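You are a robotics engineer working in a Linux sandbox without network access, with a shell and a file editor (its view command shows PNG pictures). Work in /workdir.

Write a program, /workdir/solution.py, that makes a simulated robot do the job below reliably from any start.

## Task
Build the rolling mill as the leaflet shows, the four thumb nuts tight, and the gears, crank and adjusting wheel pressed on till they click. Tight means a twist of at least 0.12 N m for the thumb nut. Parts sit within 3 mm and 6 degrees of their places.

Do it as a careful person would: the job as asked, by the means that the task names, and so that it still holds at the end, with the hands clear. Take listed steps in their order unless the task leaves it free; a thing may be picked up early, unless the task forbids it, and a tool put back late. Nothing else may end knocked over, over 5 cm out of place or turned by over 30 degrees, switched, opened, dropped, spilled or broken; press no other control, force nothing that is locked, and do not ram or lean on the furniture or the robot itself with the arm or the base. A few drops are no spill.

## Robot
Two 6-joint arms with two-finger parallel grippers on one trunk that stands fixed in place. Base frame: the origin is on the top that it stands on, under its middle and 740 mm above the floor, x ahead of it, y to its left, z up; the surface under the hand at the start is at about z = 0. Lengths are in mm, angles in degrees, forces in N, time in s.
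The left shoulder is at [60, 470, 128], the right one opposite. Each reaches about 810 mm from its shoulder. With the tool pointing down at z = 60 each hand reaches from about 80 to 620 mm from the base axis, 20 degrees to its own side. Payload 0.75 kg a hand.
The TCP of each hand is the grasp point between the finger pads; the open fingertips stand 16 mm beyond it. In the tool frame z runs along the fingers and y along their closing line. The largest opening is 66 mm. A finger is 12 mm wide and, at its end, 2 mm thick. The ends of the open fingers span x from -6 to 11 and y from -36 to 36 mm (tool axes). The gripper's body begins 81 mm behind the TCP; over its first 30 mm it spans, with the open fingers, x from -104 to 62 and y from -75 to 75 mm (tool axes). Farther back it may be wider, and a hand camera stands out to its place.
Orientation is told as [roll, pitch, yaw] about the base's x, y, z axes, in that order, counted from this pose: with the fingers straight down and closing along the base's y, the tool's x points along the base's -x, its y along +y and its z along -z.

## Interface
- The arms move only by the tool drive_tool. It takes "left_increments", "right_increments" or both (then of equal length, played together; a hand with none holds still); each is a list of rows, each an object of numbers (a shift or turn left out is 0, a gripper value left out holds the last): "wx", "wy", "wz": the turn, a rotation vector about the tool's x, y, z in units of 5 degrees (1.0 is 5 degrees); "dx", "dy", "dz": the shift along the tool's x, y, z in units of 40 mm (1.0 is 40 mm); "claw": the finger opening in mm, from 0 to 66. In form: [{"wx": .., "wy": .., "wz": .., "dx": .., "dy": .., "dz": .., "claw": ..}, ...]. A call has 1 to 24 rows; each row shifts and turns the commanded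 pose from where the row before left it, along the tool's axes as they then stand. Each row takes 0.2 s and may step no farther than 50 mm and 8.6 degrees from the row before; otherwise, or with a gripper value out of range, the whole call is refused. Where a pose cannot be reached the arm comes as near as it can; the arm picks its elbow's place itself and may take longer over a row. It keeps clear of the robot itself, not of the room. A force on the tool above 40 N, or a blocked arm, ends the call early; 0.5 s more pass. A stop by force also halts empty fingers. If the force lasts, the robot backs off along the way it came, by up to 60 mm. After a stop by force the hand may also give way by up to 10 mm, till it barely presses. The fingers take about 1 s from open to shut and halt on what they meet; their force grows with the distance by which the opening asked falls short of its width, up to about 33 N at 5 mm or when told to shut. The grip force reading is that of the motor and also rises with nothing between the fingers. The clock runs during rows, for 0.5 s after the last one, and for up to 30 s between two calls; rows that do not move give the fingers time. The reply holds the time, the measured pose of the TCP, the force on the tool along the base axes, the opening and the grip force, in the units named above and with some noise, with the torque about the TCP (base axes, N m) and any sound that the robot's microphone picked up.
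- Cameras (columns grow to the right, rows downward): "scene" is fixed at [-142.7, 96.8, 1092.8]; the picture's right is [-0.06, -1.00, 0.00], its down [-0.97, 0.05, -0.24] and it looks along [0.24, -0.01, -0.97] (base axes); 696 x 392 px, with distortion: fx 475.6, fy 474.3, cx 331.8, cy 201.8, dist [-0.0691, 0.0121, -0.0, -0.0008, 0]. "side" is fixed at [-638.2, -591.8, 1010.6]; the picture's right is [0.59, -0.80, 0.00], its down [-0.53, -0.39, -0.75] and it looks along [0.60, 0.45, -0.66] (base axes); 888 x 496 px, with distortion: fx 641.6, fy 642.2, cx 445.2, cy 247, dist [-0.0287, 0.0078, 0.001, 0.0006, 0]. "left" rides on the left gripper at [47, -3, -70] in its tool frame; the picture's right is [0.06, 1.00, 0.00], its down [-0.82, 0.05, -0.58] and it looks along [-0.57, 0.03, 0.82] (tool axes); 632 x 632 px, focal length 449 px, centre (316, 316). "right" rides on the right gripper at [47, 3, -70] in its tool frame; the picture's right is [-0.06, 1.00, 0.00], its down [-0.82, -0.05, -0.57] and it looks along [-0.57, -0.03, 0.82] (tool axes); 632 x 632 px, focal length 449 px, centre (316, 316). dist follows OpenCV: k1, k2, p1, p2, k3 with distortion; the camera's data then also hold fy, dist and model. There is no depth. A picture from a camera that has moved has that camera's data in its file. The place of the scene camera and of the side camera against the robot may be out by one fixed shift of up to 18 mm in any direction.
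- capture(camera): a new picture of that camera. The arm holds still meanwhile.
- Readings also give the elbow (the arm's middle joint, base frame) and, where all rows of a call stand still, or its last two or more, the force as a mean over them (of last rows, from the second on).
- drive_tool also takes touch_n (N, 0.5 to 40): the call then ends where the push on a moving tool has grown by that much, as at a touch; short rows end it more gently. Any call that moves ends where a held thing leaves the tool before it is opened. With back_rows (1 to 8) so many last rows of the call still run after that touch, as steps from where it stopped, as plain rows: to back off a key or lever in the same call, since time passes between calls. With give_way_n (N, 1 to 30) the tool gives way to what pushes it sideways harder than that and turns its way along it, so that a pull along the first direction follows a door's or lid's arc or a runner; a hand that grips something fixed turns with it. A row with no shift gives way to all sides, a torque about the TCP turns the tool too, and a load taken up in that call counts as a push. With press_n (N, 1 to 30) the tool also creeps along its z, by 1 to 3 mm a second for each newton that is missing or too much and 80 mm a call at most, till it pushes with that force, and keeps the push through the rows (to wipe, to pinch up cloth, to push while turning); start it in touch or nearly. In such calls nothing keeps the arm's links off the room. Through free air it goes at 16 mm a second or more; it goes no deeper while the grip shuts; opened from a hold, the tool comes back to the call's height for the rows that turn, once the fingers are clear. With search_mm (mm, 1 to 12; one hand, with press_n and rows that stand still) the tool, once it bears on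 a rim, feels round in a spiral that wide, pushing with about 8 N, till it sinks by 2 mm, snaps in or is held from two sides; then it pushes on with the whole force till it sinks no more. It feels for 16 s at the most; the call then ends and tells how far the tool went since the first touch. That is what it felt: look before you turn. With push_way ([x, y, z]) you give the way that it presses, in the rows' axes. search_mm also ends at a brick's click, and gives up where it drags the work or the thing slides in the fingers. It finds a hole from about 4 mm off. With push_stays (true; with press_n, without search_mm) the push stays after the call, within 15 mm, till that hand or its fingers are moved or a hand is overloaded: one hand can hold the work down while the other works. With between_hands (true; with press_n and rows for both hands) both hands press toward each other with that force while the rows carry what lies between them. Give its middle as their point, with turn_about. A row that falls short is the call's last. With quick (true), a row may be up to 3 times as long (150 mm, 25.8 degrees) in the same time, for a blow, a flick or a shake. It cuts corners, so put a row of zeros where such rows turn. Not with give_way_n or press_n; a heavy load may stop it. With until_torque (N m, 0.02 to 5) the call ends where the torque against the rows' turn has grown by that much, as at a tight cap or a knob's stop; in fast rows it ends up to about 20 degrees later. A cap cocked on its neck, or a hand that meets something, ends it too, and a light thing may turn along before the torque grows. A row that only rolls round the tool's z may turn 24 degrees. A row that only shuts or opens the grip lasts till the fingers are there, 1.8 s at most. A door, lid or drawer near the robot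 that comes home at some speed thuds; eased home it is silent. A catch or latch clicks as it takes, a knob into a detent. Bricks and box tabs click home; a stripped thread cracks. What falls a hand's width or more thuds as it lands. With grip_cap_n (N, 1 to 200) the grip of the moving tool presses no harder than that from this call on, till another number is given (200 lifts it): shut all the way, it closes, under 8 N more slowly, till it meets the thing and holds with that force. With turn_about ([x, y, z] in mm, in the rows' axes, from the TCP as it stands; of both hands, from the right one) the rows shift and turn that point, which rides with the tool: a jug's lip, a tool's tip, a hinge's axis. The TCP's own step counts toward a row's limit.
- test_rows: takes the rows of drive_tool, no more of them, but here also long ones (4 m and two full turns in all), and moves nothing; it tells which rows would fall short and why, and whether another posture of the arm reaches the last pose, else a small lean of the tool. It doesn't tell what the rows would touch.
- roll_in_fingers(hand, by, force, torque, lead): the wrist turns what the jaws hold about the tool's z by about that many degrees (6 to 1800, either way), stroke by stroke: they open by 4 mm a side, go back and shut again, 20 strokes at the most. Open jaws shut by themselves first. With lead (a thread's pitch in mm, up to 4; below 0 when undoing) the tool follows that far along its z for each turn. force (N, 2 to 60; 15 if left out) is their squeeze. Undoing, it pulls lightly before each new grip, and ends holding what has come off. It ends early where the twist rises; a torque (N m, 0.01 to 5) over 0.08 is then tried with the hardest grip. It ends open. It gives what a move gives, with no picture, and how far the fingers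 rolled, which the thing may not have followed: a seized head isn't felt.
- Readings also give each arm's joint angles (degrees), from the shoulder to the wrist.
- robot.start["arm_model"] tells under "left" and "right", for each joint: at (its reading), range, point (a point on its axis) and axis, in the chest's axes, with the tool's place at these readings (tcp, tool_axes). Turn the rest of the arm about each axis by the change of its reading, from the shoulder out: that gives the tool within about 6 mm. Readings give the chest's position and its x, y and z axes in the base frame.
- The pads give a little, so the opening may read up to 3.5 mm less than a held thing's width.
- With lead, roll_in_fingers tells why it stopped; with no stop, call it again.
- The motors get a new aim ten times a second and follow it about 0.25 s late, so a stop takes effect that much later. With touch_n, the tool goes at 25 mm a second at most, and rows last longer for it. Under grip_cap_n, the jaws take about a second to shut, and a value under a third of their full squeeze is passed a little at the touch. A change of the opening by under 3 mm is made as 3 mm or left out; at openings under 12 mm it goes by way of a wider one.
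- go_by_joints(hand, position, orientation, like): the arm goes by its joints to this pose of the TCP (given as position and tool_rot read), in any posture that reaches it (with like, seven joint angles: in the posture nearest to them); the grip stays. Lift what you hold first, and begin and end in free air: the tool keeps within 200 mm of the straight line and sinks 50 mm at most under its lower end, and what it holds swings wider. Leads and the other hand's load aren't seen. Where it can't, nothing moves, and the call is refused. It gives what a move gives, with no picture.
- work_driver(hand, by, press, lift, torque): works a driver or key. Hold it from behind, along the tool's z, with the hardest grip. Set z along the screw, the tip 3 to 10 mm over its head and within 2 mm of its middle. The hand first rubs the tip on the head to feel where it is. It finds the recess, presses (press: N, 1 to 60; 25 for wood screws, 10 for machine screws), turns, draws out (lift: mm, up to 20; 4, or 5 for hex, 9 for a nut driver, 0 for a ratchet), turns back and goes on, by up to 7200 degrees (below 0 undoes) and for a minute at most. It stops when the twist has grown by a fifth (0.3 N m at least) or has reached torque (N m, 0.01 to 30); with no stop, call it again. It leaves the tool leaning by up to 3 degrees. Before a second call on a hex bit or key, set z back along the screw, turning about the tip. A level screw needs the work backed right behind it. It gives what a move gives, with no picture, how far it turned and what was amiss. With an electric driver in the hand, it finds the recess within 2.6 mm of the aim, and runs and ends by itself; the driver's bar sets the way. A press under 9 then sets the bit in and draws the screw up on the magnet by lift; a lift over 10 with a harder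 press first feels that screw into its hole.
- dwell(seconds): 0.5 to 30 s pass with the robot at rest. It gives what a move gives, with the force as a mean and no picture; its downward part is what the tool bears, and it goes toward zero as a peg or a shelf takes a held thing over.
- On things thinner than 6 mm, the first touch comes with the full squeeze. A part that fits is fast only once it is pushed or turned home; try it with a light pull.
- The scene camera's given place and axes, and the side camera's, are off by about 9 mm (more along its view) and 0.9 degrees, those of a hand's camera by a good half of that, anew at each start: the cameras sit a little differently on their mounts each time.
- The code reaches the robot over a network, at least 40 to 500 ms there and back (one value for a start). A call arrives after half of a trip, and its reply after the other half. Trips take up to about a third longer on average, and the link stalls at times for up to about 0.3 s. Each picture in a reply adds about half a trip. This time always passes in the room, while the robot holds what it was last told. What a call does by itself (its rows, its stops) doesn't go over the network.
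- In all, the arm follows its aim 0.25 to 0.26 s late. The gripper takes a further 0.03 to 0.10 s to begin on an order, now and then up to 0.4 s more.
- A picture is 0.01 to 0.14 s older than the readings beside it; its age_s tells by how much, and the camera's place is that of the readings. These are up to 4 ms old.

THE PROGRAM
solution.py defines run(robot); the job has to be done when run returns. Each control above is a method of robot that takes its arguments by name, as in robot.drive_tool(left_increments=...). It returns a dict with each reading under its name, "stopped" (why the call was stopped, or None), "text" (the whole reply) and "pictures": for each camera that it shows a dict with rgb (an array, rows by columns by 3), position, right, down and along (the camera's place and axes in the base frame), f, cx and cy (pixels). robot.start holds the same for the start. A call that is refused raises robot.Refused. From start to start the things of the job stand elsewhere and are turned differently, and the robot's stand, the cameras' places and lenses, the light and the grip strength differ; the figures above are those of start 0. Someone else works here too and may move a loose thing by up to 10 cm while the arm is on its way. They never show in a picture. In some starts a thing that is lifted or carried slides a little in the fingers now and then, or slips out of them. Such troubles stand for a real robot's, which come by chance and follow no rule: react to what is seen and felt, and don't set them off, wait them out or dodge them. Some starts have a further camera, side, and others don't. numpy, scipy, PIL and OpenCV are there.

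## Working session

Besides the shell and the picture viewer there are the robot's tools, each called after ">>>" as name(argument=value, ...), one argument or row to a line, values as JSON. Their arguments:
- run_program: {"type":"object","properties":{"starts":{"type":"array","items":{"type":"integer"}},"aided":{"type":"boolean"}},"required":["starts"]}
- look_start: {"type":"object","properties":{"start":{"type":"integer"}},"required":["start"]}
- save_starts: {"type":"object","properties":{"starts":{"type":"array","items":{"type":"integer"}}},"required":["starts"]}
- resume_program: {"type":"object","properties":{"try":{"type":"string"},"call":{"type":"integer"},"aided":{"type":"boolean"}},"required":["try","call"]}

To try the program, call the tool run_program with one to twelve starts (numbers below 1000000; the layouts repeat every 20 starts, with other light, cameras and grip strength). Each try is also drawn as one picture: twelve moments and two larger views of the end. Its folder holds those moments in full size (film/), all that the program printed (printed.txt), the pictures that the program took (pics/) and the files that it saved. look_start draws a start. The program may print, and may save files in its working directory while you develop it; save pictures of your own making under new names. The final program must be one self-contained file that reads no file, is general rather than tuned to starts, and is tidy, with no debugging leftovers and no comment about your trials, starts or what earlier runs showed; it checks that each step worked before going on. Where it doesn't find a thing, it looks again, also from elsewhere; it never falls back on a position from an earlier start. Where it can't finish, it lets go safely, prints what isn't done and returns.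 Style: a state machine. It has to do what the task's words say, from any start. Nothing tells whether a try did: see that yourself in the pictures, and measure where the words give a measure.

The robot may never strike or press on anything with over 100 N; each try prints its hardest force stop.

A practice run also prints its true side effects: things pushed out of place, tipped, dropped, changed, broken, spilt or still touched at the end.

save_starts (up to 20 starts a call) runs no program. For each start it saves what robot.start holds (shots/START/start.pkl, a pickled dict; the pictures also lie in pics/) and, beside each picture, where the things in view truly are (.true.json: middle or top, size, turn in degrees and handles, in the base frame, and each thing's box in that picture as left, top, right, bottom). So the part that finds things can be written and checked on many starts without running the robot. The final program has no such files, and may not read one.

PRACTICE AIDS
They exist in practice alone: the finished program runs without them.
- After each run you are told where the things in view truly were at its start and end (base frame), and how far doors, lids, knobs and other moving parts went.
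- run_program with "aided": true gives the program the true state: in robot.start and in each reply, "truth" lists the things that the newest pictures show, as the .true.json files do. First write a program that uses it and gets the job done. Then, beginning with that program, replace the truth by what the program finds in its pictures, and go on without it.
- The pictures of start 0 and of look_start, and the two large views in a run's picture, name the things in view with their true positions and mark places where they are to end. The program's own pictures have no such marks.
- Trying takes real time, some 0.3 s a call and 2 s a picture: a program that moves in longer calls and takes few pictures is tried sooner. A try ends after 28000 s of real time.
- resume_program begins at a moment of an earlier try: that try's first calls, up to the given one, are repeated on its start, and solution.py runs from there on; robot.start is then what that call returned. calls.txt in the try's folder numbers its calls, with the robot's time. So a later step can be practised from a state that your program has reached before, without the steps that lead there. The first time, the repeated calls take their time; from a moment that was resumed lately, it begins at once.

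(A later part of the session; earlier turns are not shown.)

```bash
cd /workdir; cat src/70_bench* src/80_steps*
```

```text
# ---------------------------------------------------------------- the bench: looking and getting about

RESTING_DOUBT = spread(4, 4, 0.4, 0.15, 0.15, 6)
MARGIN = 14.0
ELBOW_ROOM = 552.0
DETOURS = (0, 35), (0, 80), (0, 140), (50, 20), (60, 90), (130, 60), (130, 140)
WORK_AREA = (-60, -440), (400, 440)
STOCK = {BEARING: 2, SPACER: 2, PRESSURE: 2, YOKE: 1, CRANK: 1, NUT: 4, WHEEL: 1, GEAR: 2, GROOVED: 1, PLAIN: 1}
TRAYS = {"left": (BEARING, SPACER, PRESSURE, YOKE), "right": (CRANK, NUT, WHEEL, GEAR, GROOVED, PLAIN)}
USUAL_HEADINGS = range(-114, -65, 6)


def fixtures():
    """The robot's mast and arm bases, and the room that is left to the leaflet behind the work."""
    mast, bases, leaflet = Shape(), Shape(), Shape()
    mast.rods += [(2, np.array([15.0, 0, 0]), 65, 50), (2, np.array([3.0, 0, 65]), 600, 40)]
    for y in (-470, 470):
        bases.rods += [(2, np.array([60.0, y, 0]), 25, 100), (2, np.array([60.0, y, 25]), 140, 60)]
    for z in range(0, 250, 25):
        leaflet.solid((330 + 0.42 * z, -230, z), (480, 300, z + 25))
    return mast, bases, leaflet


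def viewpoint(target, distance, bearing, tilt=0.0):
    """The tool's pose from which the camera sees `target` just beyond the fingertips, looking toward `bearing`."""
    sight = apply(LENS, distance * unit(np.array([0, -0.2, 1])))
    return shift(*target) @ turn(Z, bearing) @ turn(Y, -tilt) @ DOWNWARD @ shift(*-sight)


class Bench:
    """The things on the bench, and the two hands that look at them and move among them."""

    def __init__(self, robot):
        self.belief = Belief()
        self.hands = {side: Hand(robot, side, self.belief) for side in ("left", "right")}
        self.fixtures = fixtures()
        self.frame = None
        self.things = []

    def view(self, hand, shot=None):
        return hand.view(*(shot or hand.snap()))

    def stage(self, view, hand, but=None):
        """Tells a view where its camera is now believed to be, and what stands in the way."""
        view.pose = hand.camera.pose
        view.standing = [(thing.kind.shape, thing.pose) for thing in self.things if thing is not but]

    def sight(self, view, hand, thing):
        """Finds a thing near where it is expected and learns from it; None if the view doesn't show that place."""
        self.stage(view, hand, thing)
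        _, known, noise = self.belief.relation(hand.camera, thing)
        fit = view.locate(thing.kind.shape, thing.pose, known + noise + spread(0.3, 0.3, 0.3, 0.1, 0.1, 0.1))
        if fit.seen < 100:
            return None
        found = fit.score > thing.kind.least - 0.12
        if found:
            self.belief.learn(hand.camera, thing, fit)
        return found

    def discover(self, view, hand, kinds, levels, headings):
        """Admits the parts that a view shows and that are still missing, each as the kind that fits it best."""
        self.stage(view, hand)
        found = []
        for kind, level in itertools.product(filter(self.missing, kinds), levels):
            angles = headings if kind.period >= 180 else range(0, int(kind.period) + 1, 6)
            for pose in view.search(kind, *WORK_AREA, level, angles, 3 + 2 * STOCK[kind]):
                rates = carried(inverse(pose)) @ self.belief.rates(hand.camera)
                doubt = RESTING_DOUBT + rates @ self.belief.doubt @ rates.T
                fit = view.locate(kind.shape, pose, doubt)
                if fit.seen > 120 and view.bears_out(kind, fit):
                    found.append((kind, fit, level))
        taken = [(thing.kind.shape, thing.pose) for thing in self.things]
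        for kind, fit, level in sorted(found, key=lambda entry: -entry[1].score * entry[1].seen ** 0.1):
            core = apply(fit.pose, kind.shape.core)
            if all(shape.distance(apply(inverse(pose), core)).min() > 0 for shape, pose in taken):
                taken.append((kind.shape, fit.pose))
                if self.missing(kind):
                    self.admit(hand, kind, fit, level)

    def admit(self, hand, kind, fit, level=TRAY_FLOOR, doubt=RESTING_DOUBT):
        """Makes a fit a known thing."""
        pose = shift(*fit.pose[:2, 3], level + kind.rest) @ turn(Z, heading(fit.pose))
        thing = Thing(self.belief, kind, pose, doubt + spread(30, 30, 0, 0, 0, 0))
        self.things.append(thing)
        self.belief.learn(hand.camera, thing, fit)
        return thing

    def loose(self, kind):
        return [thing for thing in self.things if thing.kind is kind and not thing.built_in]

    def missing(self, kind):
        return STOCK[kind] - sum(thing.kind is kind for thing in self.things)

    def clearances(self, hand, postures, hull, but=None):
        """For each posture, how far a hull stays from each obstacle."""
        chains = [hand.joints.chain(posture + hand.joints.local) for posture in postures]
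        points, radii = np.array([apply(chain[-1], hull[:, :3]) for chain in chains]), hull[:, 3]
        columns = [[ELBOW_ROOM - chain[2][1, 3] for chain in chains], np.min(points[..., 2] - radii, axis=1) - TRAY_FLOOR]
        obstacles = [(shape, np.eye(4)) for shape in self.fixtures]
        obstacles += [(thing.kind.shape, thing.pose) for thing in self.things if thing not in (hand.held, but)]
        for shape, pose in obstacles:
            columns.append(np.min(shape.distance(apply(inverse(pose), points)) - radii, axis=1))
        return np.column_stack(columns)

    def crowding(self, hand, pose, hull=None, but=None):
        """How badly a pose falls short of keeping clear of everything; infinite if it can't be reached."""
        posture = hand.posture(pose)
        if posture is None:
            return np.inf
        gaps = self.clearances(hand, [posture], hand.hull() if hull is None else hull, but)
        return np.sum(np.maximum(MARGIN - gaps, 0) ** 2)

    def roomiest(self, hand, poses):
        """The first of some poses that keeps clear, else the least crowded."""
        return min(poses, key=lambda pose: self.crowding(hand, pose))

    def route(self, hand, goal):
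        """Postures from here to a pose, along the shortest of many detours that keeps clear."""
        first, last, hull = hand.wanted, hand.posture(goal), hand.hull()
        if last is None:
            raise Setback(f"a pose is out of the {hand.side} arm's reach")
        needed = np.minimum(self.clearances(hand, [first, last], hull).min(axis=0) - 1, MARGIN)
        stops = [first]
        for share, (ahead, up) in itertools.product((0, 0.15, 0.35, 0.6, 0.85, 1), DETOURS):
            posture = first + share * (last - first)
            stops.append(hand.posture(shift(ahead, 0, up) @ hand.pose_at(posture), posture))
        stops = [posture for posture in stops if posture is not None] + [last]
        poses, end = [hand.pose_at(posture) for posture in stops], len(stops) - 1

        @functools.cache
        def leg(a, b):
            gap, angle = apart(poses[a], poses[b])
            count = int(max(gap / 24, angle / 7, np.abs(stops[b] - stops[a]).max() / 7)) + 1
            path = list(np.linspace(stops[a], stops[b], count + 1)[1:])
            return np.maximum(needed - self.clearances(hand, path, hull).min(axis=0), 0).sum(), path

        ways = [list(zip((0, *via), (*via, end))) for count in range(3) for via in itertools.combinations(range(1, end), count)]
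        ways.sort(key=lambda way: sum(np.linalg.norm((poses[a] - poses[b])[:3, 3]) + 10 for a, b in way))
        way = next((way for way in ways if all(leg(a, b)[0] == 0 for a, b in way)), None)
        way = way or min(ways, key=lambda way: sum(leg(a, b)[0] for a, b in way))
        return [posture for a, b in way for posture in leg(a, b)[1]]

    def travel(self, hand, goal, claw=None):
        hand.steer(self.route(hand, goal), claw)

    def bearing(self, hand, target):
        return np.degrees(np.arctan2(*(target - hand.joints.shoulder)[1::-1]))

    def park(self, hand):
        self.travel(hand, shift(310, -400 * hand.joints.sign, 230) @ DOWNWARD)

    def look_from(self, hand, target, distance, bearing, tilt=0.0):
        """A picture of a place from a given side; None where the hand can't go."""
        pose = viewpoint(target, distance, bearing, tilt)
        if self.crowding(hand, pose) > 0:
            return None
        self.travel(hand, pose)
        return hand.snap()

    def find_frame(self, view, hand):
        """Finds the frame in a view of an arm whose errors are still unknown."""
        self.stage(view, hand, self.frame)
        fits = []
        for pose in view.search(PLINTH, (40, -130), (330, 170), 0, range(-180, 0, 6), 6):
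            rates = carried(inverse(pose)) @ self.belief.rates(hand.camera)
            doubt = RESTING_DOUBT + rates @ self.belief.doubt @ rates.T
            rough = view.fit(PLINTH.shape, pose, doubt, blurs=(10, 8, 6, 5, 4, 3, 2, 2))
            fits.append(view.fit(FRAME.shape, pose, doubt, rough.pose, blurs=(6, 5, 4, 3, 2, 1.5, 1, 1, 0.8)))
        best = max(fits, key=lambda fit: fit.score, default=None)
        if best is None or best.score < 0.5 or best.seen < 600:
            return False
        if self.frame is None:
            self.frame = self.admit(hand, FRAME, best, level=0, doubt=spread(0, 0, 0.3, 0.1, 0.1, 20))
        else:
            self.belief.learn(hand.camera, self.frame, best)
        return True

    def calibrate(self, hand):
        """Looks at the frame from several sides, which tells its place and the arm's errors."""
        target, shots, mounted, found = np.array([165.0, 25, 50]), [], False, False
        for distance, swing, tilt in ((310, 0, 0), (280, 0, 25), (250, -35, -10), (250, 35, -10), (230, -75, 0),
                                      (230, 75, 0), (200, 0, 12)):
            shot = self.look_from(hand, target, distance, self.bearing(hand, target) + swing, tilt)
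            if shot is None:
                continue
            mounted = mounted or hand.find_mount(shot[0])
            view = self.view(hand, shot)
            if (found and self.sight(view, hand, self.frame)) or self.find_frame(view, hand):
                found, target = True, apply(self.frame.pose, 65 * Z)
                shots.append(shot)
        if len(shots) < 3:
            raise Setback(f"the {hand.side} camera does not find the frame")

    def take_stock(self, hand):
        """Looks over a hand's tray till its parts are all found."""
        side = -hand.joints.sign
        for x, bearing in ((100, 0), (190, 0), (200, -35 * side), (90, -60 * side)):
            shot = self.look_from(hand, np.array([x, 235 * side, 15]), 270, bearing, -22)
            if shot is None:
                continue
            view = self.view(hand, shot)
            for thing in self.things:
                self.sight(view, hand, thing)
            self.discover(view, hand, TRAYS[hand.side], [TRAY_FLOOR], USUAL_HEADINGS)
            if not any(map(self.missing, TRAYS[hand.side])):
                break
# ---------------------------------------------------------------- the leaflet

@dataclasses.dataclass
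class Hold:
    """How a kind of part is gripped: its width, the fingertips' height on it, and the tool's possible turns."""
    width: float
    tip: float
    bearings: tuple = (0,)
    pitches: tuple = (0,)
    pad: float = 3.0

    def grips(self):
        """The tool's poses in the part's axes."""
        return [shift(z=self.tip) @ turn(Z, bearing) @ turn(Y, pitch) @ DOWNWARD @ shift(-self.pad, 0, -FINGERTIP)
                for bearing, pitch in itertools.product(self.bearings, self.pitches)]


HOLDS = {BEARING: Hold(18, 4, (90,)), SPACER: Hold(18, 16.5, (90,)), PRESSURE: Hold(18, 12, (90,)), YOKE: Hold(30, 2),
         PLAIN: Hold(32, -5, (180,)), GROOVED: Hold(32, -5, (180,)), NUT: Hold(21, 2.5, pad=0),
         GEAR: Hold(32, 2.3, pitches=(14, 20, 27, 34)), CRANK: Hold(20.6, 2.3, (180, 162, 198), (14, 20, 27, 34)),
         WHEEL: Hold(44, 13, pitches=(0, -12, -22, 12, 22))}


@dataclasses.dataclass(eq=False)
class Step:
    """A part goes along its own -z to a seat in the frame's axes, where it is laid, screwed, pressed or handed over.

    It is guided over the last `stroke` of that way, is clear of everything at `reach`, and is let
    go `early` where the fingers have no room to go on.
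    """
    kind: Kind
    side: str
    seat: np.ndarray
    stroke: float
    reach: float
    early: float = 0.0
    manner: str = "lay"


def over_posts(kind, x, level, early=0.0):
    return Step(kind, "left", shift(x, 0, level), POST_TOP - level, POST_TOP - level, early)


def into_bearings(kind, level):
    return Step(kind, "right", shift(z=level), 16, POST_TOP + 16 - level)


def onto_thread(x, y):
    return Step(NUT, "right" if x > 0 else "left", shift(x, y, YOKE_TOP), POST_TOP - YOKE_TOP, 16, manner="screw")


def onto_shaft(kind, start, tip, level):
    return Step(kind, "right", shift(start, 0, level) @ turn(Y, 90), tip - start, tip - start, manner="press")


def handover(side):
    """Rests a nut on the yoke, where both hands reach it."""
    return Step(NUT, side, shift(25, 0, YOKE_TOP), 0, 22, manner="rest")


def leaflet():
    return [over_posts(BEARING, 40, 50), over_posts(BEARING, -40, 50), into_bearings(PLAIN, 70),
            over_posts(SPACER, 40, 70, 1.0), over_posts(SPACER, -40, 70, 1.0), into_bearings(GROOVED, 103),
            over_posts(PRESSURE, 40, 103, 4.5), over_posts(PRESSURE, -40, 103, 4.5), over_posts(YOKE, 0, 124),
            *(onto_thread(x, y) for x, y in POSTS),
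            onto_shaft(GEAR, 51, 81.5, 70), onto_shaft(GEAR, 51, 64.7, 103), onto_shaft(CRANK, 65, 81.5, 70),
            Step(WHEEL, "right", shift(z=144), 12, 12, manner="press")]


def alike(kind):
    """The turns about its z that leave a part as it was."""
    return [turn(Z, angle) for angle in range(0, 360, int(kind.period) or 15)]
```

```bash
cd /workdir; cat src/90_machine*; cat dev/hooks.py dev/x_run.py dev/build.py
```

```text
# ---------------------------------------------------------------- the state machine

HELD_DOUBT = spread(1.5, 1.0, 1.5, 1.5, 3.0, 1.5)
SEATED_DOUBT = spread(0.5, 0.5, 1.5, 0.7, 0.7, 0.7)


class Assembly:
    """Takes the leaflet's steps in order.  Each state is a method that returns the next one."""

    def __init__(self, robot):
        self.bench = Bench(robot)
        self.steps = leaflet()
        self.hand = self.part = self.grip = self.seat = None

    @property
    def step(self):
        return self.steps[0]

    def survey(self):
        bench, (left, right) = self.bench, self.bench.hands.values()
        for hand in (left, right):
            hand.resume(raised(hand.tool.pose, 20))
        for hand, other in ((right, left), (left, right)):
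            bench.park(other)
            bench.calibrate(hand)
            bench.take_stock(hand)
        self.hand = left
        return self.choose

    def awkwardness(self, hand, poses, width, but=None):
        """How crowded some poses of a hand are, and how far they twist its wrist."""
        cost = sum(self.bench.crowding(hand, pose, hand.hull(width), but) for pose in poses)
        return cost if np.isinf(cost) else cost + np.sum((hand.posture(poses[0])[[3, 5]] / 40) ** 2)

    def best_seat(self, hand, grip):
        """Of the step's equal seats, the one that suits a grip best, and its awkwardness."""
        step, options = self.step, []
        for spin in alike(step.kind):
            poses = [self.bench.frame.pose @ step.seat @ spin @ shift(z=height) @ grip for height in (step.early, step.reach + 6)]
            if step.manner == "screw":
                poses += [poses[0] @ turn(Z, angle) for angle in (-90, -45, 45, 90)]
            options.append((self.awkwardness(hand, poses, HOLDS[step.kind].width + 8, self.part), step.seat @ spin))
        return min(options, key=lambda option: option[0])

    def best_pick(self, hand):
        """The loose part of the step's kind that suits a hand best, and the grip on it; None if it reaches none."""
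        hold, options = HOLDS[self.step.kind], []
        for upright in hold.grips():
            grips, at_seat = [spin @ upright for spin in alike(self.step.kind)], self.best_seat(hand, upright)[0]
            for part in self.bench.loose(self.step.kind):
                costs = [self.awkwardness(hand, [part.pose @ grip], hold.width + 14, part) for grip in grips]
                options.append((min(costs) + at_seat, part, grips[np.argmin(costs)]))
        cost, *pick = min(options, key=lambda option: option[0], default=(np.inf,))
        return None if np.isinf(cost) else pick

    def choose(self):
        """Picks the part for the next step and the way to grip it."""
        if not self.steps:
            return self.finish
        hand = self.bench.hands[self.step.side]
        pick = self.best_pick(hand)
        if pick is None and self.step.manner == "screw":
            self.steps.insert(0, handover("right" if hand.side == "left" else "left"))
            return self.choose
        if pick is None:
            raise Setback(f"there is no {self.step.kind.name} within reach")
        if hand is not self.hand:
            self.bench.park(self.hand)
        self.hand, (self.part, self.grip) = hand, pick
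        return self.reach

    def before_grip(self, height):
        return raised(self.part.pose @ self.grip, height)

    def reach(self):
        """Brings the open fingers down round the part, looking again on the way."""
        bench, hand, part = self.bench, self.hand, self.part
        bench.travel(hand, bench.roomiest(hand, [self.before_grip(height) for height in (70, 55, 44, 36)]), claw=66)
        part.fade(1.0, spread(2, 2, 0, 0, 0, 3))
        if not bench.sight(bench.view(hand), hand, part):
            raise Setback(f"the {part.kind.name} is not where it was")
        hand.glide(self.before_grip(30), claw=HOLDS[part.kind].width + 14)
        hand.creep([self.before_grip(23)])
        if not bench.sight(bench.view(hand), hand, part):
            raise Setback(f"the {part.kind.name} is not where it was")
        hand.creep([self.before_grip(height) for height in (16, 9, 4, 0)])
        return self.grasp

    def grasp(self):
        """Shuts the fingers on the part, lifts it, and sees how it lies in them."""
        bench, hand, part = self.bench, self.hand, self.part
        hand.grip(0)
        if not -5 < hand.width - HOLDS[part.kind].width < 2.5:
            raise Setback(f"the fingers did not close on the {part.kind.name}")
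        part.attach(hand.tool, inverse(self.grip), carried(self.grip) @ HELD_DOUBT @ carried(self.grip).T)
        hand.held = part
        hand.glide(raised(hand.tool.pose, 30))
        hand.tool.fade(0.7, 0.5 * SLACK_DOUBT)
        if not bench.sight(bench.view(hand), hand, part):
            raise Setback(f"the {part.kind.name} is not seen in the fingers")
        return self.carry

    def before_seat(self, height):
        """The tool's pose that holds the part so far short of its seat."""
        return self.bench.frame.pose @ self.seat @ shift(z=height) @ inverse(self.part.local)

    def off_seat(self):
        """Where the part is, in its seat's axes."""
        return to_twist(inverse(self.bench.frame.pose @ self.seat) @ self.part.pose)

    @property
    def way(self):
        return -(self.bench.frame.pose @ self.seat)[:3, 2]

    def carry(self):
        bench, hand = self.bench, self.hand
        self.seat = self.best_seat(hand, inverse(self.part.local))[1]
        bench.travel(hand, bench.roomiest(hand, [self.before_seat(self.step.reach + spare) for spare in (28, 22, 16, 11, 6)]))
        return self.align

    def watch(self):
        """A new look at the held part and at the mill."""
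        bench, hand = self.bench, self.hand
        view = bench.view(hand)
        self.part.fade(1.0, 0.05 * carried(self.grip) @ HELD_DOUBT @ carried(self.grip).T)
        if not bench.sight(view, hand, self.part):
            raise Setback(f"the {self.part.kind.name} is not seen in the fingers")
        bench.sight(view, hand, bench.frame)
        for thing in bench.things:
            if thing.built_in:
                bench.sight(view, hand, thing)

    def align(self):
        """Lines the part up as it advances to just before its guide."""
        hand, stroke = self.hand, self.step.stroke
        for _ in range(4):
            for gaps in ((78, 56, 36, 22, 16, 12), (9, 6, 3.5, 1.2)):
                self.watch()
                hand.creep([self.before_seat(stroke + gap) for gap in gaps if stroke + gap < self.off_seat()[2] - 1])
            if np.hypot(*self.off_seat()[:2]) < 1.1:
                break
            hand.glide(self.before_seat(stroke + 20), step=8)
        return self.insert

    def insert(self):
        """Slides the part along its guide to its seat."""
        hand, step = self.hand, self.step
        hand.feed(self.before_seat(step.stroke - 4 if step.manner == "screw" else step.early), self.way)
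        self.watch()
        if step.manner == "screw":
            return self.screw
        if step.manner == "press" and self.off_seat()[2] < step.stroke - 3:
            return self.press
        if self.off_seat()[2] > step.early + 4:
            raise Setback(f"the {step.kind.name} does not go down")
        return self.release

    def screw(self):
        hand = self.hand
        hand.bear(3 * self.way)
        for _ in range(3):
            reply = hand.note(hand.robot.roll_in_fingers(hand=hand.side, by=1800, force=15, torque=0.2, lead=1.25))
            log(reply["text"][-600:], self.off_seat())
            if "1800" not in reply["text"]:
                break
        hand.held = None
        self.part.attach(self.bench.frame, self.seat, SEATED_DOUBT)
        hand.drive([{"dz": -0.4}, {"dz": -0.4}, {}])
        hand.resume(raised(hand.tool.pose, 5))
        return self.check

    def press(self):
        hand = self.hand
        for force in range(4, 60, 4):
            hand.bear(force * self.way)
            log("   press", force, self.off_seat(), hand.felt)
            if "click" in hand.heard or -hand.felt @ self.way > 31:
                break
        hand.heard = ""
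        self.watch()
        return self.release

    def release(self):
        hand, part = self.hand, self.part
        away = self.before_seat(self.step.reach + 8)
        hand.bear(np.zeros(3))
        hand.grip(HOLDS[part.kind].width + 10)
        hand.held = None
        part.attach(self.bench.frame, self.seat, SEATED_DOUBT)
        hand.glide(away)
        hand.tool.fade(0.7, 0.5 * SLACK_DOUBT)
        return self.check

    def check(self):
        bench, hand, part = self.bench, self.hand, self.part
        hand.grip(66)
        view = bench.view(hand)
        bench.sight(view, hand, bench.frame)
        if not bench.sight(view, hand, part) or apart(part.local, self.seat)[0] > 2.5:
            raise Setback(f"the {part.kind.name} is not on its seat")
        part.built_in = self.steps.pop(0).manner != "rest"
        return self.choose

    def finish(self):
        self.bench.park(self.hand)
# ======== dev hooks
import time, pickle, traceback, os
np.set_printoptions(precision=2,suppress=True,linewidth=200)
LOG=open('log.txt','w'); T0=time.time(); DBG=dict(n=0,view=None,truth=None,calls=0,items=[],shots=[])
def log(*a):
    print('[%4d %4.0f]'%(DBG['calls'],time.time()-T0),*a,file=LOG,flush=True)
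class Spy:
    def __init__(s,r): s._r=r; s.start=r.start; s.Refused=r.Refused; DBG['truth']=r.start.get('truth')
    def __getattr__(s,n):
        f=getattr(s._r,n)
        def g(**k):
            DBG['calls']+=1
            r=f(**k)
            if r.get('truth'): DBG['truth']=r['truth']
            extra=[l for l in r['text'].splitlines() if not l.startswith(('t:','left_','right_','chest','left joints','right joints','truth'))]
            if extra and n!='capture': log('  <%s>'%n,' | '.join(extra)[:400])
            DBG['last']=r
            return r
        return g
def flush_view():
    v=DBG['view']
    if v is None: return
    im=cv2.resize((255*(v.rgb/255.)**.7).astype(np.uint8),None,fx=1.5,fy=1.5,interpolation=cv2.INTER_CUBIC)
    for c in cv2.findContours(v.blind,cv2.RETR_LIST,cv2.CHAIN_APPROX_SIMPLE)[0]: cv2.polylines(im,[(c*1.5).astype(np.int32)],True,(0,80,255),1)
    for px,t in DBG['items']:
        for u,k in zip(px,t):
            q=(u+.5)*1.5-.5; cv2.circle(im,(int(q[0]*8),int(q[1]*8)),5,(0,255,0) if k>.5 else (255,0,255),-1,cv2.LINE_8,3)
    cv2.imwrite('v%04d.jpg'%v.call,im[::-1,::-1,::-1],[1,88]); DBG['items']=[]; DBG['view']=None
def mark(v,shape,pose):
    P,A,rows=v.visible(shape,pose)
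    if len(P):
        px,n,_,_=v.linearise(pose,P,A); DBG['items'].append((px,v.match(px,n,shape.table[rows,13],.8)[1]))
def wrap(cls,name):
    def deco(fn):
        old=getattr(cls,name); setattr(cls,name,lambda *a,**k: fn(old,*a,**k)); return fn
    return deco
@wrap(Hand,'view')
def _(old,self,*a):
    flush_view(); v=old(self,*a); v.call=DBG['calls']; DBG['view']=v; return v
@wrap(View,'locate')
def _(old,self,shape,prior,doubt):
    f=old(self,shape,prior,doubt); DBG['fit']=f; DBG['prior']=prior
    if self is DBG['view'] and f.seen>=100: mark(self,shape,f.pose)
    return f
@wrap(Bench,'sight')
def _(old,self,view,hand,thing,*a,**k):
    r=old(self,view,hand,thing,*a,**k); f=DBG['fit']
    if r is not None: log('   sight',hand.side[0],thing.kind.name,r,'%.2f %4.0f'%(f.score,f.seen),to_twist(inverse(DBG['prior'])@f.pose))
    return r
@wrap(Bench,'admit')
def _(old,self,hand,kind,fit,*a,**k):
    mark(DBG['view'],kind.shape,fit.pose); t=old(self,hand,kind,fit,*a,**k)
    log('   admit',kind.name,'%.2f %4.0f'%(fit.score,fit.seen),t.pose[:3,3],'%.1f'%heading(t.pose)); return t
@wrap(Hand,'creep')
def _(old,self,goals,*a,**k):
    r=old(self,goals,*a,**k)
    if goals:
        w=np.eye(4) if self.held is None else self.held.local
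        log('   creep',self.side[0],len(goals),'off',to_twist(inverse(goals[-1]@w)@self.tool.pose@w).round(1))
    return r
@wrap(Bench,'travel')
def _(old,self,hand,goal,*a,**k):
    r=old(self,hand,goal,*a,**k); log('   travel',hand.side[0],goal[:3,3],'off',to_twist(inverse(goal)@hand.tool.pose),'q',hand.joints.read.round(0)); return r
def dev_run(robot,main):
    try: main(Spy(robot))
    except Exception:
        log(traceback.format_exc()); print(traceback.format_exc()[-900:])
    finally: flush_view(); print('real %.0f s, %d calls'%(time.time()-T0,DBG['calls']))
@wrap(Hand,'drive')
def _(old,self,*a,**k):
    try: return old(self,*a,**k)
    finally:
        r=DBG['last']; ARM.append((DBG['calls'],self.side,DBG.get('state'),self.held.kind.name if self.held else None,self.wanted+self.lead+self.slack-self.sag(self.wanted),self.joints.read,np.sign(self.slack),self.wanted,r.get(self.side+'_wrist_force'),r.get(self.side+'_wrist_torque'),self.lead))
        if DBG.get('feeding'): log('     feed lag',to_twist(inverse(self.pose_at(self.wanted)@self.held.local)@self.tool.pose@self.held.local).round(1) if self.held else '','dq',(self.wanted-self.joints.read).round(1),'F',r.get(self.side+'_wrist_force'))
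ARM=[]
@wrap(Hand,'feed')
def _(old,self,goal,*a,**k):
    DBG['feeding']=1
    try: r=old(self,goal,*a,**k)
    finally: DBG['feeding']=0
    return r
@wrap(Hand,'grip')
def _(old,self,w):
    old(self,w); log('   grip',w,'->',self.width,DBG['last'].get(self.side+'_gripper_force'))
import io, sys, types, base64, zlib
def _shared():
    d={n:v for n,v in globals().items() if isinstance(v,(Kind,type))}
    return d
def save_state(m,name):
    ids={id(v):n for n,v in _shared().items() if isinstance(v,Kind)}
    objs=[]; index={}
    class P(pickle.Pickler):
        def persistent_id(s,o):
            if id(o) in ids: return ('g',ids[id(o)])
            if isinstance(o,Spy): return ('robot',)
            if isinstance(o,(Assembly,Bench,Belief,Node,Hand,Step)):
                if id(o) not in index: index[id(o)]=len(objs); objs.append(o)
                return ('o',index[id(o)],type(o).__name__)
    blobs=[]; index[id(m)]=0; objs.append(m)
    while len(blobs)<len(objs):
        f=io.BytesIO(); P(f).dump({k:v for k,v in vars(objs[len(blobs)]).items() if k not in('fixtures','heard')}); blobs.append(f.getvalue())
    open('s%04d_%s.bin'%(DBG['calls'],name),'wb').write(zlib.compress(pickle.dumps((name,blobs))))
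def load_state(robot,data):
    name,blobs=pickle.loads(zlib.decompress(base64.b64decode(data))); fresh=Assembly(robot); objs={0:fresh}
    class U(pickle.Unpickler):
        def persistent_load(s,p):
            if p[0]=='g': return globals()[p[1]]
            if p[0]=='robot': return robot
            if p[1] not in objs: c=globals()[p[2]]; objs[p[1]]=c.__new__(c)
            return objs[p[1]]
    like={Bench:dict(vars(fresh.bench)),Hand:dict(vars(fresh.bench.hands['left'])),Thing:dict(vars(Thing(Belief(),NUT,np.eye(4),np.eye(6))))}
    for i,b in enumerate(blobs):
        d=U(io.BytesIO(b)).load(); vars(objs[i]).update({**like.get(type(objs[i]),{}),**d})
    new=leaflet(); rest=[s for s in fresh.steps if s.manner=='rest']; n=len(fresh.steps)-len(rest)
    fresh.steps=[handover(s.side) for s in rest]+new[len(new)-n:]
    return fresh,getattr(fresh,name)
def machine(robot,prepare=None):
    if 'STATE' in globals(): m,st=load_state(robot,STATE); DBG['calls']=STATE_CALL
    else: m=Assembly(robot); st=m.survey
    DBG['m']=m
    if prepare: st=prepare(m) or st
    try:
      while st:
        DBG['state']=st.__name__; extra=''
        if st.__name__ in('choose','carry','insert','screw','press'): save_state(m,st.__name__)
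        if m.part is not None and m.part.parent is m.hand.tool: extra='inhand %s'%to_twist(m.part.local@m.grip)
        if m.part is not None and m.seat is not None and st.__name__ in('insert','screw','press','release','choose'): extra+=' off seat %s'%m.off_seat()
        log('==',st.__name__,m.step.kind.name if m.steps else '',extra)
        try: st=st()
        except Setback as e: log('SETBACK',e); print('SETBACK',st.__name__,e); break
    finally: pickle.dump(ARM,open('arm.pkl','wb'))
def run(robot): dev_run(robot,machine)
"""build.py [dev files...] [runs/X/sNNNN_state.bin]: src/* (+ dev hooks) -> solution.py"""
import glob,sys,base64,os
s=''.join(open(f).read().rstrip()+'\n\n\n' for f in sorted(glob.glob('/workdir/src/*.py')))
for f in sys.argv[1:]:
    if f.endswith('.bin'): s+='STATE=%r\nSTATE_CALL=%d\n'%(base64.b64encode(open(f,'rb').read()),int(os.path.basename(f)[1:5]))
    else: s+=open('/workdir/dev/'+f).read()+'\n\n'
open('/workdir/solution.py','w').write(s.rstrip()+'\n')
print(len(s.splitlines()),'lines')
```

```bash
cd /workdir; cat src/20_shape* src/30_parts*
```

```text
# ---------------------------------------------------------------- shapes

class Shape:
    """A thing as the camera finds it: points along its edges, and solids that hide what lies behind."""

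    def __init__(self, spacing=1.5):
        self.spacing = spacing
        self.runs = []
        self.boxes = []
        self.rods = []

    def count(self, length):
        return max(2, int(length / self.spacing))

    def add(self, points, along, outward=(0, 0, 0), radius=0.0, side=0, weight=1.0, bright=0):
        """`bright` is 1 where the edge's left, seen from outside, is the brighter side, and -1 for its right."""
        n = len(points)
        self.runs.append(np.column_stack([
            points, np.broadcast_to(along, (n, 3)), np.broadcast_to(outward, (n, 3)),
            np.tile([radius, side, weight, len(self.runs), bright], (n, 1))]))

    def line(self, a, b, **kind):
        a, b = np.array(a, float), np.array(b, float)
        n = self.count(np.linalg.norm(b - a))
        self.add(a + np.outer((np.arange(n) + 0.5) / n, b - a), unit(b - a), **kind)

    def loop(self, corners, **kind):
        for a, b in zip(corners, corners[1:] + corners[:1]):
            self.line(a, b, **kind)

    def ring(self, axis, centre, radius, arc=(0, 360), **kind):
        u, v = np.eye(3)[(axis + 1) % 3], np.eye(3)[(axis + 2) % 3]
        pieces = max(1, round((arc[1] - arc[0]) / 90))
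        ends = np.radians(np.linspace(*arc, pieces + 1))
        for first, last in zip(ends, ends[1:]):
            n = self.count(1.3 * radius * (last - first)) + 1
            angle = (first + (last - first) * (np.arange(n) + 0.5) / n)[:, None]
            self.add(centre + radius * (np.cos(angle) * u + np.sin(angle) * v),
                     np.cos(angle) * v - np.sin(angle) * u, **kind)

    def solid(self, low, high, inset=0.3):
        self.boxes.append((np.array(low, float) + inset, np.array(high, float) - inset))

    def box(self, low, high, rounding=0.0, foot=0.5, weight=1.0):
        """A block with its twelve edges; `foot` weighs those that it stands on."""
        self.solid(low, high, 0.3 + 0.35 * rounding)
        core = np.array([np.add(low, rounding), np.subtract(high, rounding)])
        for axis, first, second in itertools.product(range(3), (0, 1), (0, 1)):
            ends, outward = core.copy(), np.zeros(3)
            for other, end in (((axis + 1) % 3, first), ((axis + 2) % 3, second)):
                ends[:, other] = core[end, other]
                outward[other] = 2 * end - 1
            share = foot if outward[2] < 0 else 1.0
            if share:
                self.line(*ends, outward=unit(outward), radius=rounding, weight=weight * share)

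    def rod(self, axis, start, length, radius, rims=(1.0, 1.0), weight=1.0):
        """A cylinder with its two flanks and, as `rims` weighs them, its two rims."""
        start = np.array(start, float)
        end = start + length * np.eye(3)[axis]
        self.rods.append((axis, start, length, radius))
        for side in (-1, 1) if weight else ():
            self.line(start, end, radius=radius, side=side, weight=weight)
        for centre, share in zip((start, end), rims):
            if share:
                self.ring(axis, centre, radius, weight=share)

    def table(self):
        return np.vstack(self.runs)

    def core(self):
        """A few points spread through the thing's body."""
        edges = self.table[::len(self.table) // 60, :3]
        points = np.vstack([edges.mean(axis=0) + share * (edges - edges.mean(axis=0)) for share in (0.8, 0.45)])
        points = points[self.distance(points) < 0]
        return points[::len(points) // 20]

    def outline(self, eye):
        """Where the edges lie as seen from `eye`: points, directions, and which of them face it."""
        points, along, outward = self.table[:, 0:3], self.table[:, 3:6], self.table[:, 6:9]
        radius, side = self.table[:, 9:10], self.table[:, 10:11]
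        sight = eye - points
        sight -= along * np.sum(sight * along, axis=1, keepdims=True)
        sine = np.minimum(radius / np.maximum(np.linalg.norm(sight, axis=1, keepdims=True), 1e-6), 1)
        sight = unit(sight)
        across = np.cross(along, sight)
        lean = np.sum(across * outward, axis=1, keepdims=True)
        across = across * np.where(side, side, np.sign(lean)) * np.sqrt(1 - sine ** 2) + sight * sine
        grazed = (side != 0) | (np.abs(lean) > 0.707)
        facing = grazed[:, 0] | (np.sum(sight * outward, axis=1) >= 0)
        return points + radius * np.where(grazed, across, outward), along, facing

    def hides(self, points, eye):
        """Which of the points this thing's solids keep from `eye`."""
        way = eye - points + 1e-7
        first = 0.5 / np.linalg.norm(way, axis=1)
        hidden = np.zeros(len(points), bool)
        for low, high in self.boxes:
            a, b = (low - points) / way, (high - points) / way
            hidden |= np.maximum(np.minimum(a, b).max(1), first) < np.minimum(np.maximum(a, b).min(1), 1)
        for axis, start, length, radius in self.rods:
            others = [(axis + 1) % 3, (axis + 2) % 3]
            offset, flat = (points - start)[:, others], way[:, others]
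            square = np.sum(flat ** 2, axis=1)
            middle = -np.sum(offset * flat, axis=1) / square
            depth = middle ** 2 - (np.sum(offset ** 2, axis=1) - (radius - 0.25) ** 2) / square
            half = np.sqrt(np.maximum(depth, 0))
            a = (start[axis] + 0.25 - points[:, axis]) / way[:, axis]
            b = a + (length - 0.5) / way[:, axis]
            hidden |= (np.maximum.reduce([middle - half, np.minimum(a, b), first])
                       < np.minimum(np.minimum(middle + half, np.maximum(a, b)), 1))
        return hidden

    def distance(self, points):
        """How far the points lie from this thing's solids."""
        gaps = [np.maximum(low - points, points - high) for low, high in self.boxes]
        for axis, start, length, radius in self.rods:
            offset = np.roll(points - start, -axis, axis=-1)
            gaps.append(np.stack([np.abs(offset[..., 0] - length / 2) - length / 2,
                                  np.hypot(offset[..., 1], offset[..., 2]) - radius], axis=-1))
        return np.min([np.linalg.norm(np.maximum(gap, 0), axis=-1) + np.minimum(gap.max(axis=-1), 0) for gap in gaps], axis=0)


# ---------------------------------------------------------------- the mill's parts
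# Upright parts have their origin under their middle, rollers in the middle of the barrel.
# The frame's x runs along the rollers to the drive side; its nameplate faces -y.

POSTS = list(itertools.product((-40, 40), (-22, 22)))
POST_TOP = 145.2
YOKE_TOP = 135.7
TRAY_FLOOR = 6.0


def frame_shape(posts):
    shape = Shape(2.0)
    shape.box((-61.8, -54.8, 0), (61.8, 54.8, 10), rounding=1.3)
    shape.box((-51.3, -33.1, 6), (51.3, 33.1, 50), rounding=3.4, foot=0)
    shape.loop([(x, -33.2, z) for x, z in ((-35.2, 17.8), (35.2, 17.8), (35.2, 43.3), (-35.2, 43.3))])
    for x, y in itertools.product((-48, 48), (-44, 44)):
        shape.loop([(x + 6.26 * np.sin(a), y + 6.26 * np.cos(a), 17) for a in np.arange(6) * np.pi / 3])
        shape.rod(2, (x, y, 10), 7, 5.6, rims=(0, 0), weight=0)
    for x, y in posts:
        shape.rod(2, (x, y, 50), 82, 4, rims=(0, 0))
        shape.rod(2, (x, y, 132), POST_TOP - 132.7, 4, rims=(0, 0), weight=0.5)
        shape.ring(2, (x, y, POST_TOP), 3, weight=1.5)
    return shape


def block_shape(height, notch_below, notch_above):
    shape = Shape()
    half, end, notch = 8.9, 29.85, 7.4
    shape.solid((-9, -notch - 1, notch * notch_below), (9, notch + 1, height - notch * notch_above))
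    for side in (-1, 1):
        shape.solid((-9, min(side * notch, side * 30), 0), (9, max(side * notch, side * 30), height))
        shape.ring(2, (0, side * 22, height - 1), 4.4, bright=-1, weight=1.5)
        for y in (-end, end):
            shape.line((side * half, y, 0), (side * half, y, height))
    for z, notched, arc, weight in ((0, notch_below, (0, 180), 0.6), (height, notch_above, (180, 360), 1.0)):
        for first, last in ((-end, -notch), (notch, end)) if notched else ((-end, end),):
            shape.loop([(-half, first, z), (half, first, z), (half, last, z), (-half, last, z)], weight=weight)
        for x in (-half, half) if notched else ():
            shape.ring(0, (x, 0, z), notch, arc)
    return shape


def roller_shape(tip):
    shape = Shape()
    shape.rod(0, (-29.5, 0, 0), 59, 15.9)
    shape.rod(0, (-52, 0, 0), 22.5, 7, rims=(1, 0))
    shape.rod(0, (29.5, 0, 0), 21.5, 7, rims=(0, 1))
    shape.rod(0, (51, 0, 0), tip - 51, 5, rims=(0, 1))
    return shape


def groove_shape():
    shape = Shape()
    for x in (1.1, 7.1, 13.5, 16, 21.2, 24.5):
        shape.ring(0, (x, 0, 0), 15.9, (15, 165))
    return shape


def yoke_shape():
    shape = Shape()
    quarter = [(48.9, 29.9), (31.1, 29.9), (31.1, 14.9)]
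    half = quarter + [(-x, y) for x, y in reversed(quarter)]
    corners = half + [(-x, -y) for x, y in half]
    shape.loop([(x, y, 0) for x, y in corners], weight=0.6)
    shape.loop([(x, y, 11.7) for x, y in corners])
    for x, y in corners:
        shape.line((x, y, 0), (x, y, 11.7))
    for x, y in POSTS:
        shape.ring(2, (x, y, 10.8), 4.4, bright=-1, weight=1.5)
    shape.solid((-32, -15, 0), (32, 15, 11.7))
    shape.solid((-49, -30, 0), (-31, 30, 11.7))
    shape.solid((31, -30, 0), (49, 30, 11.7))
    shape.rod(2, (0, 0, 11.7), 8.3, 10.3, rims=(0.5, 1))
    shape.rod(2, (0, 0, 20), 11.3, 4, rims=(0, 0))
    shape.ring(2, (0, 0, 32), 3.3)
    return shape


def nut_shape():
    shape = Shape(1.0)
    shape.rod(2, (0, 0, 0), 12.8, 10.45, rims=(0.5, 0))
    shape.ring(2, (0, 0, 14), 9.45)
    shape.ring(2, (0, 0, 12.7), 4.3, bright=-1, weight=2)
    return shape


def add_hub(shape, foot):
    shape.rod(2, (0, 0, foot), 13.6 - foot, 10.3, rims=(0.5, 1))
    shape.ring(2, (0, 0, 13.5), 5.15, bright=-1, weight=2)


def gear_shape():
    shape = Shape(1.0)
    shape.rod(2, (0, 0, 0), 8, 16.6, rims=(0.3, 0.6), weight=0.5)
    add_hub(shape, 8)
    return shape


def crank_shape():
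    shape = Shape()
    add_hub(shape, 0)
    shape.box((7, -6.9, 0), (54.7, 6.9, 6.6), rounding=1.0)
    shape.rod(2, (46.8, 0, 9), 40, 7.8, rims=(0, 0))
    shape.ring(2, (46.8, 0, 53.7), 5.5, weight=0.5)
    return shape


def wheel_shape():
    shape = Shape(1.2)
    shape.rod(2, (0, 0, 0), 13, 10, rims=(0, 0), weight=0)
    shape.rod(2, (0, 0, 13), 10, 21.85, rims=(0.7, 1))
    shape.ring(2, (0, 0, 25.3), 20, weight=0.4)
    for angle in range(0, 360, 18):
        tick = apply(turn(Z, angle), np.array([(14, -0.45, 25.5), (18.3, -0.45, 25.5), (18.3, 0.45, 25.5), (14, 0.45, 25.5)]))
        shape.line(*tick[:2], bright=1)
        shape.line(*tick[2:], bright=1)
    return shape


@dataclasses.dataclass(eq=False)
class Kind:
    """A sort of part: its looks, the turn after which they repeat, its weight, how high its origin rests, and
    the score that a fit of it needs."""
    name: str
    shape: Shape
    colour: str
    period: float
    weight: float = 0.0
    rest: float = 0.0
    least: float = 0.55


GROOVES = groove_shape()
PLINTH = Kind("frame", frame_shape([]), "green", 360)
FRAME = Kind("frame", frame_shape(POSTS), "green", 360)
BEARING = Kind("bottom bearing", block_shape(20, False, True), "copper", 180, 1.4)
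SPACER = Kind("spacer bearing", block_shape(33, True, True), "brass", 180, 2.2)
PRESSURE = Kind("pressure block", block_shape(21, True, False), "grey", 180, 1.4)
PLAIN = Kind("plain roller", roller_shape(81.5), "grey", 360, 4.2, rest=16, least=0.45)
GROOVED = Kind("grooved roller", roller_shape(64.7), "grey", 360, 4.0, rest=16, least=0.45)
YOKE = Kind("yoke", yoke_shape(), "green", 180, 3.0)
NUT = Kind("thumb nut", nut_shape(), "brass", 0, 0.3)
GEAR = Kind("gear", gear_shape(), "grey", 0, 0.5)
CRANK = Kind("crank", crank_shape(), "red", 360, 0.6)
WHEEL = Kind("adjusting wheel", wheel_shape(), "black", 18, 0.4, least=0.5)

COLOURS = {
    # bounds on the hue, the saturation, and the brightness against the picture's median
    "green": ((95, 180), (0.09, 9), (0, 9)),
    "red": ((-35, 35), (0.12, 9), (0, 9)),
    "copper": ((20, 62), (0.12, 9), (0, 9)),
    "brass": ((54, 100), (0.15, 9), (0, 9)),
    "grey": ((-181, 181), (0, 0.2), (0.3, 9)),
    "black": ((-181, 181), (0, 0.3), (0, 1.2)),
}
```

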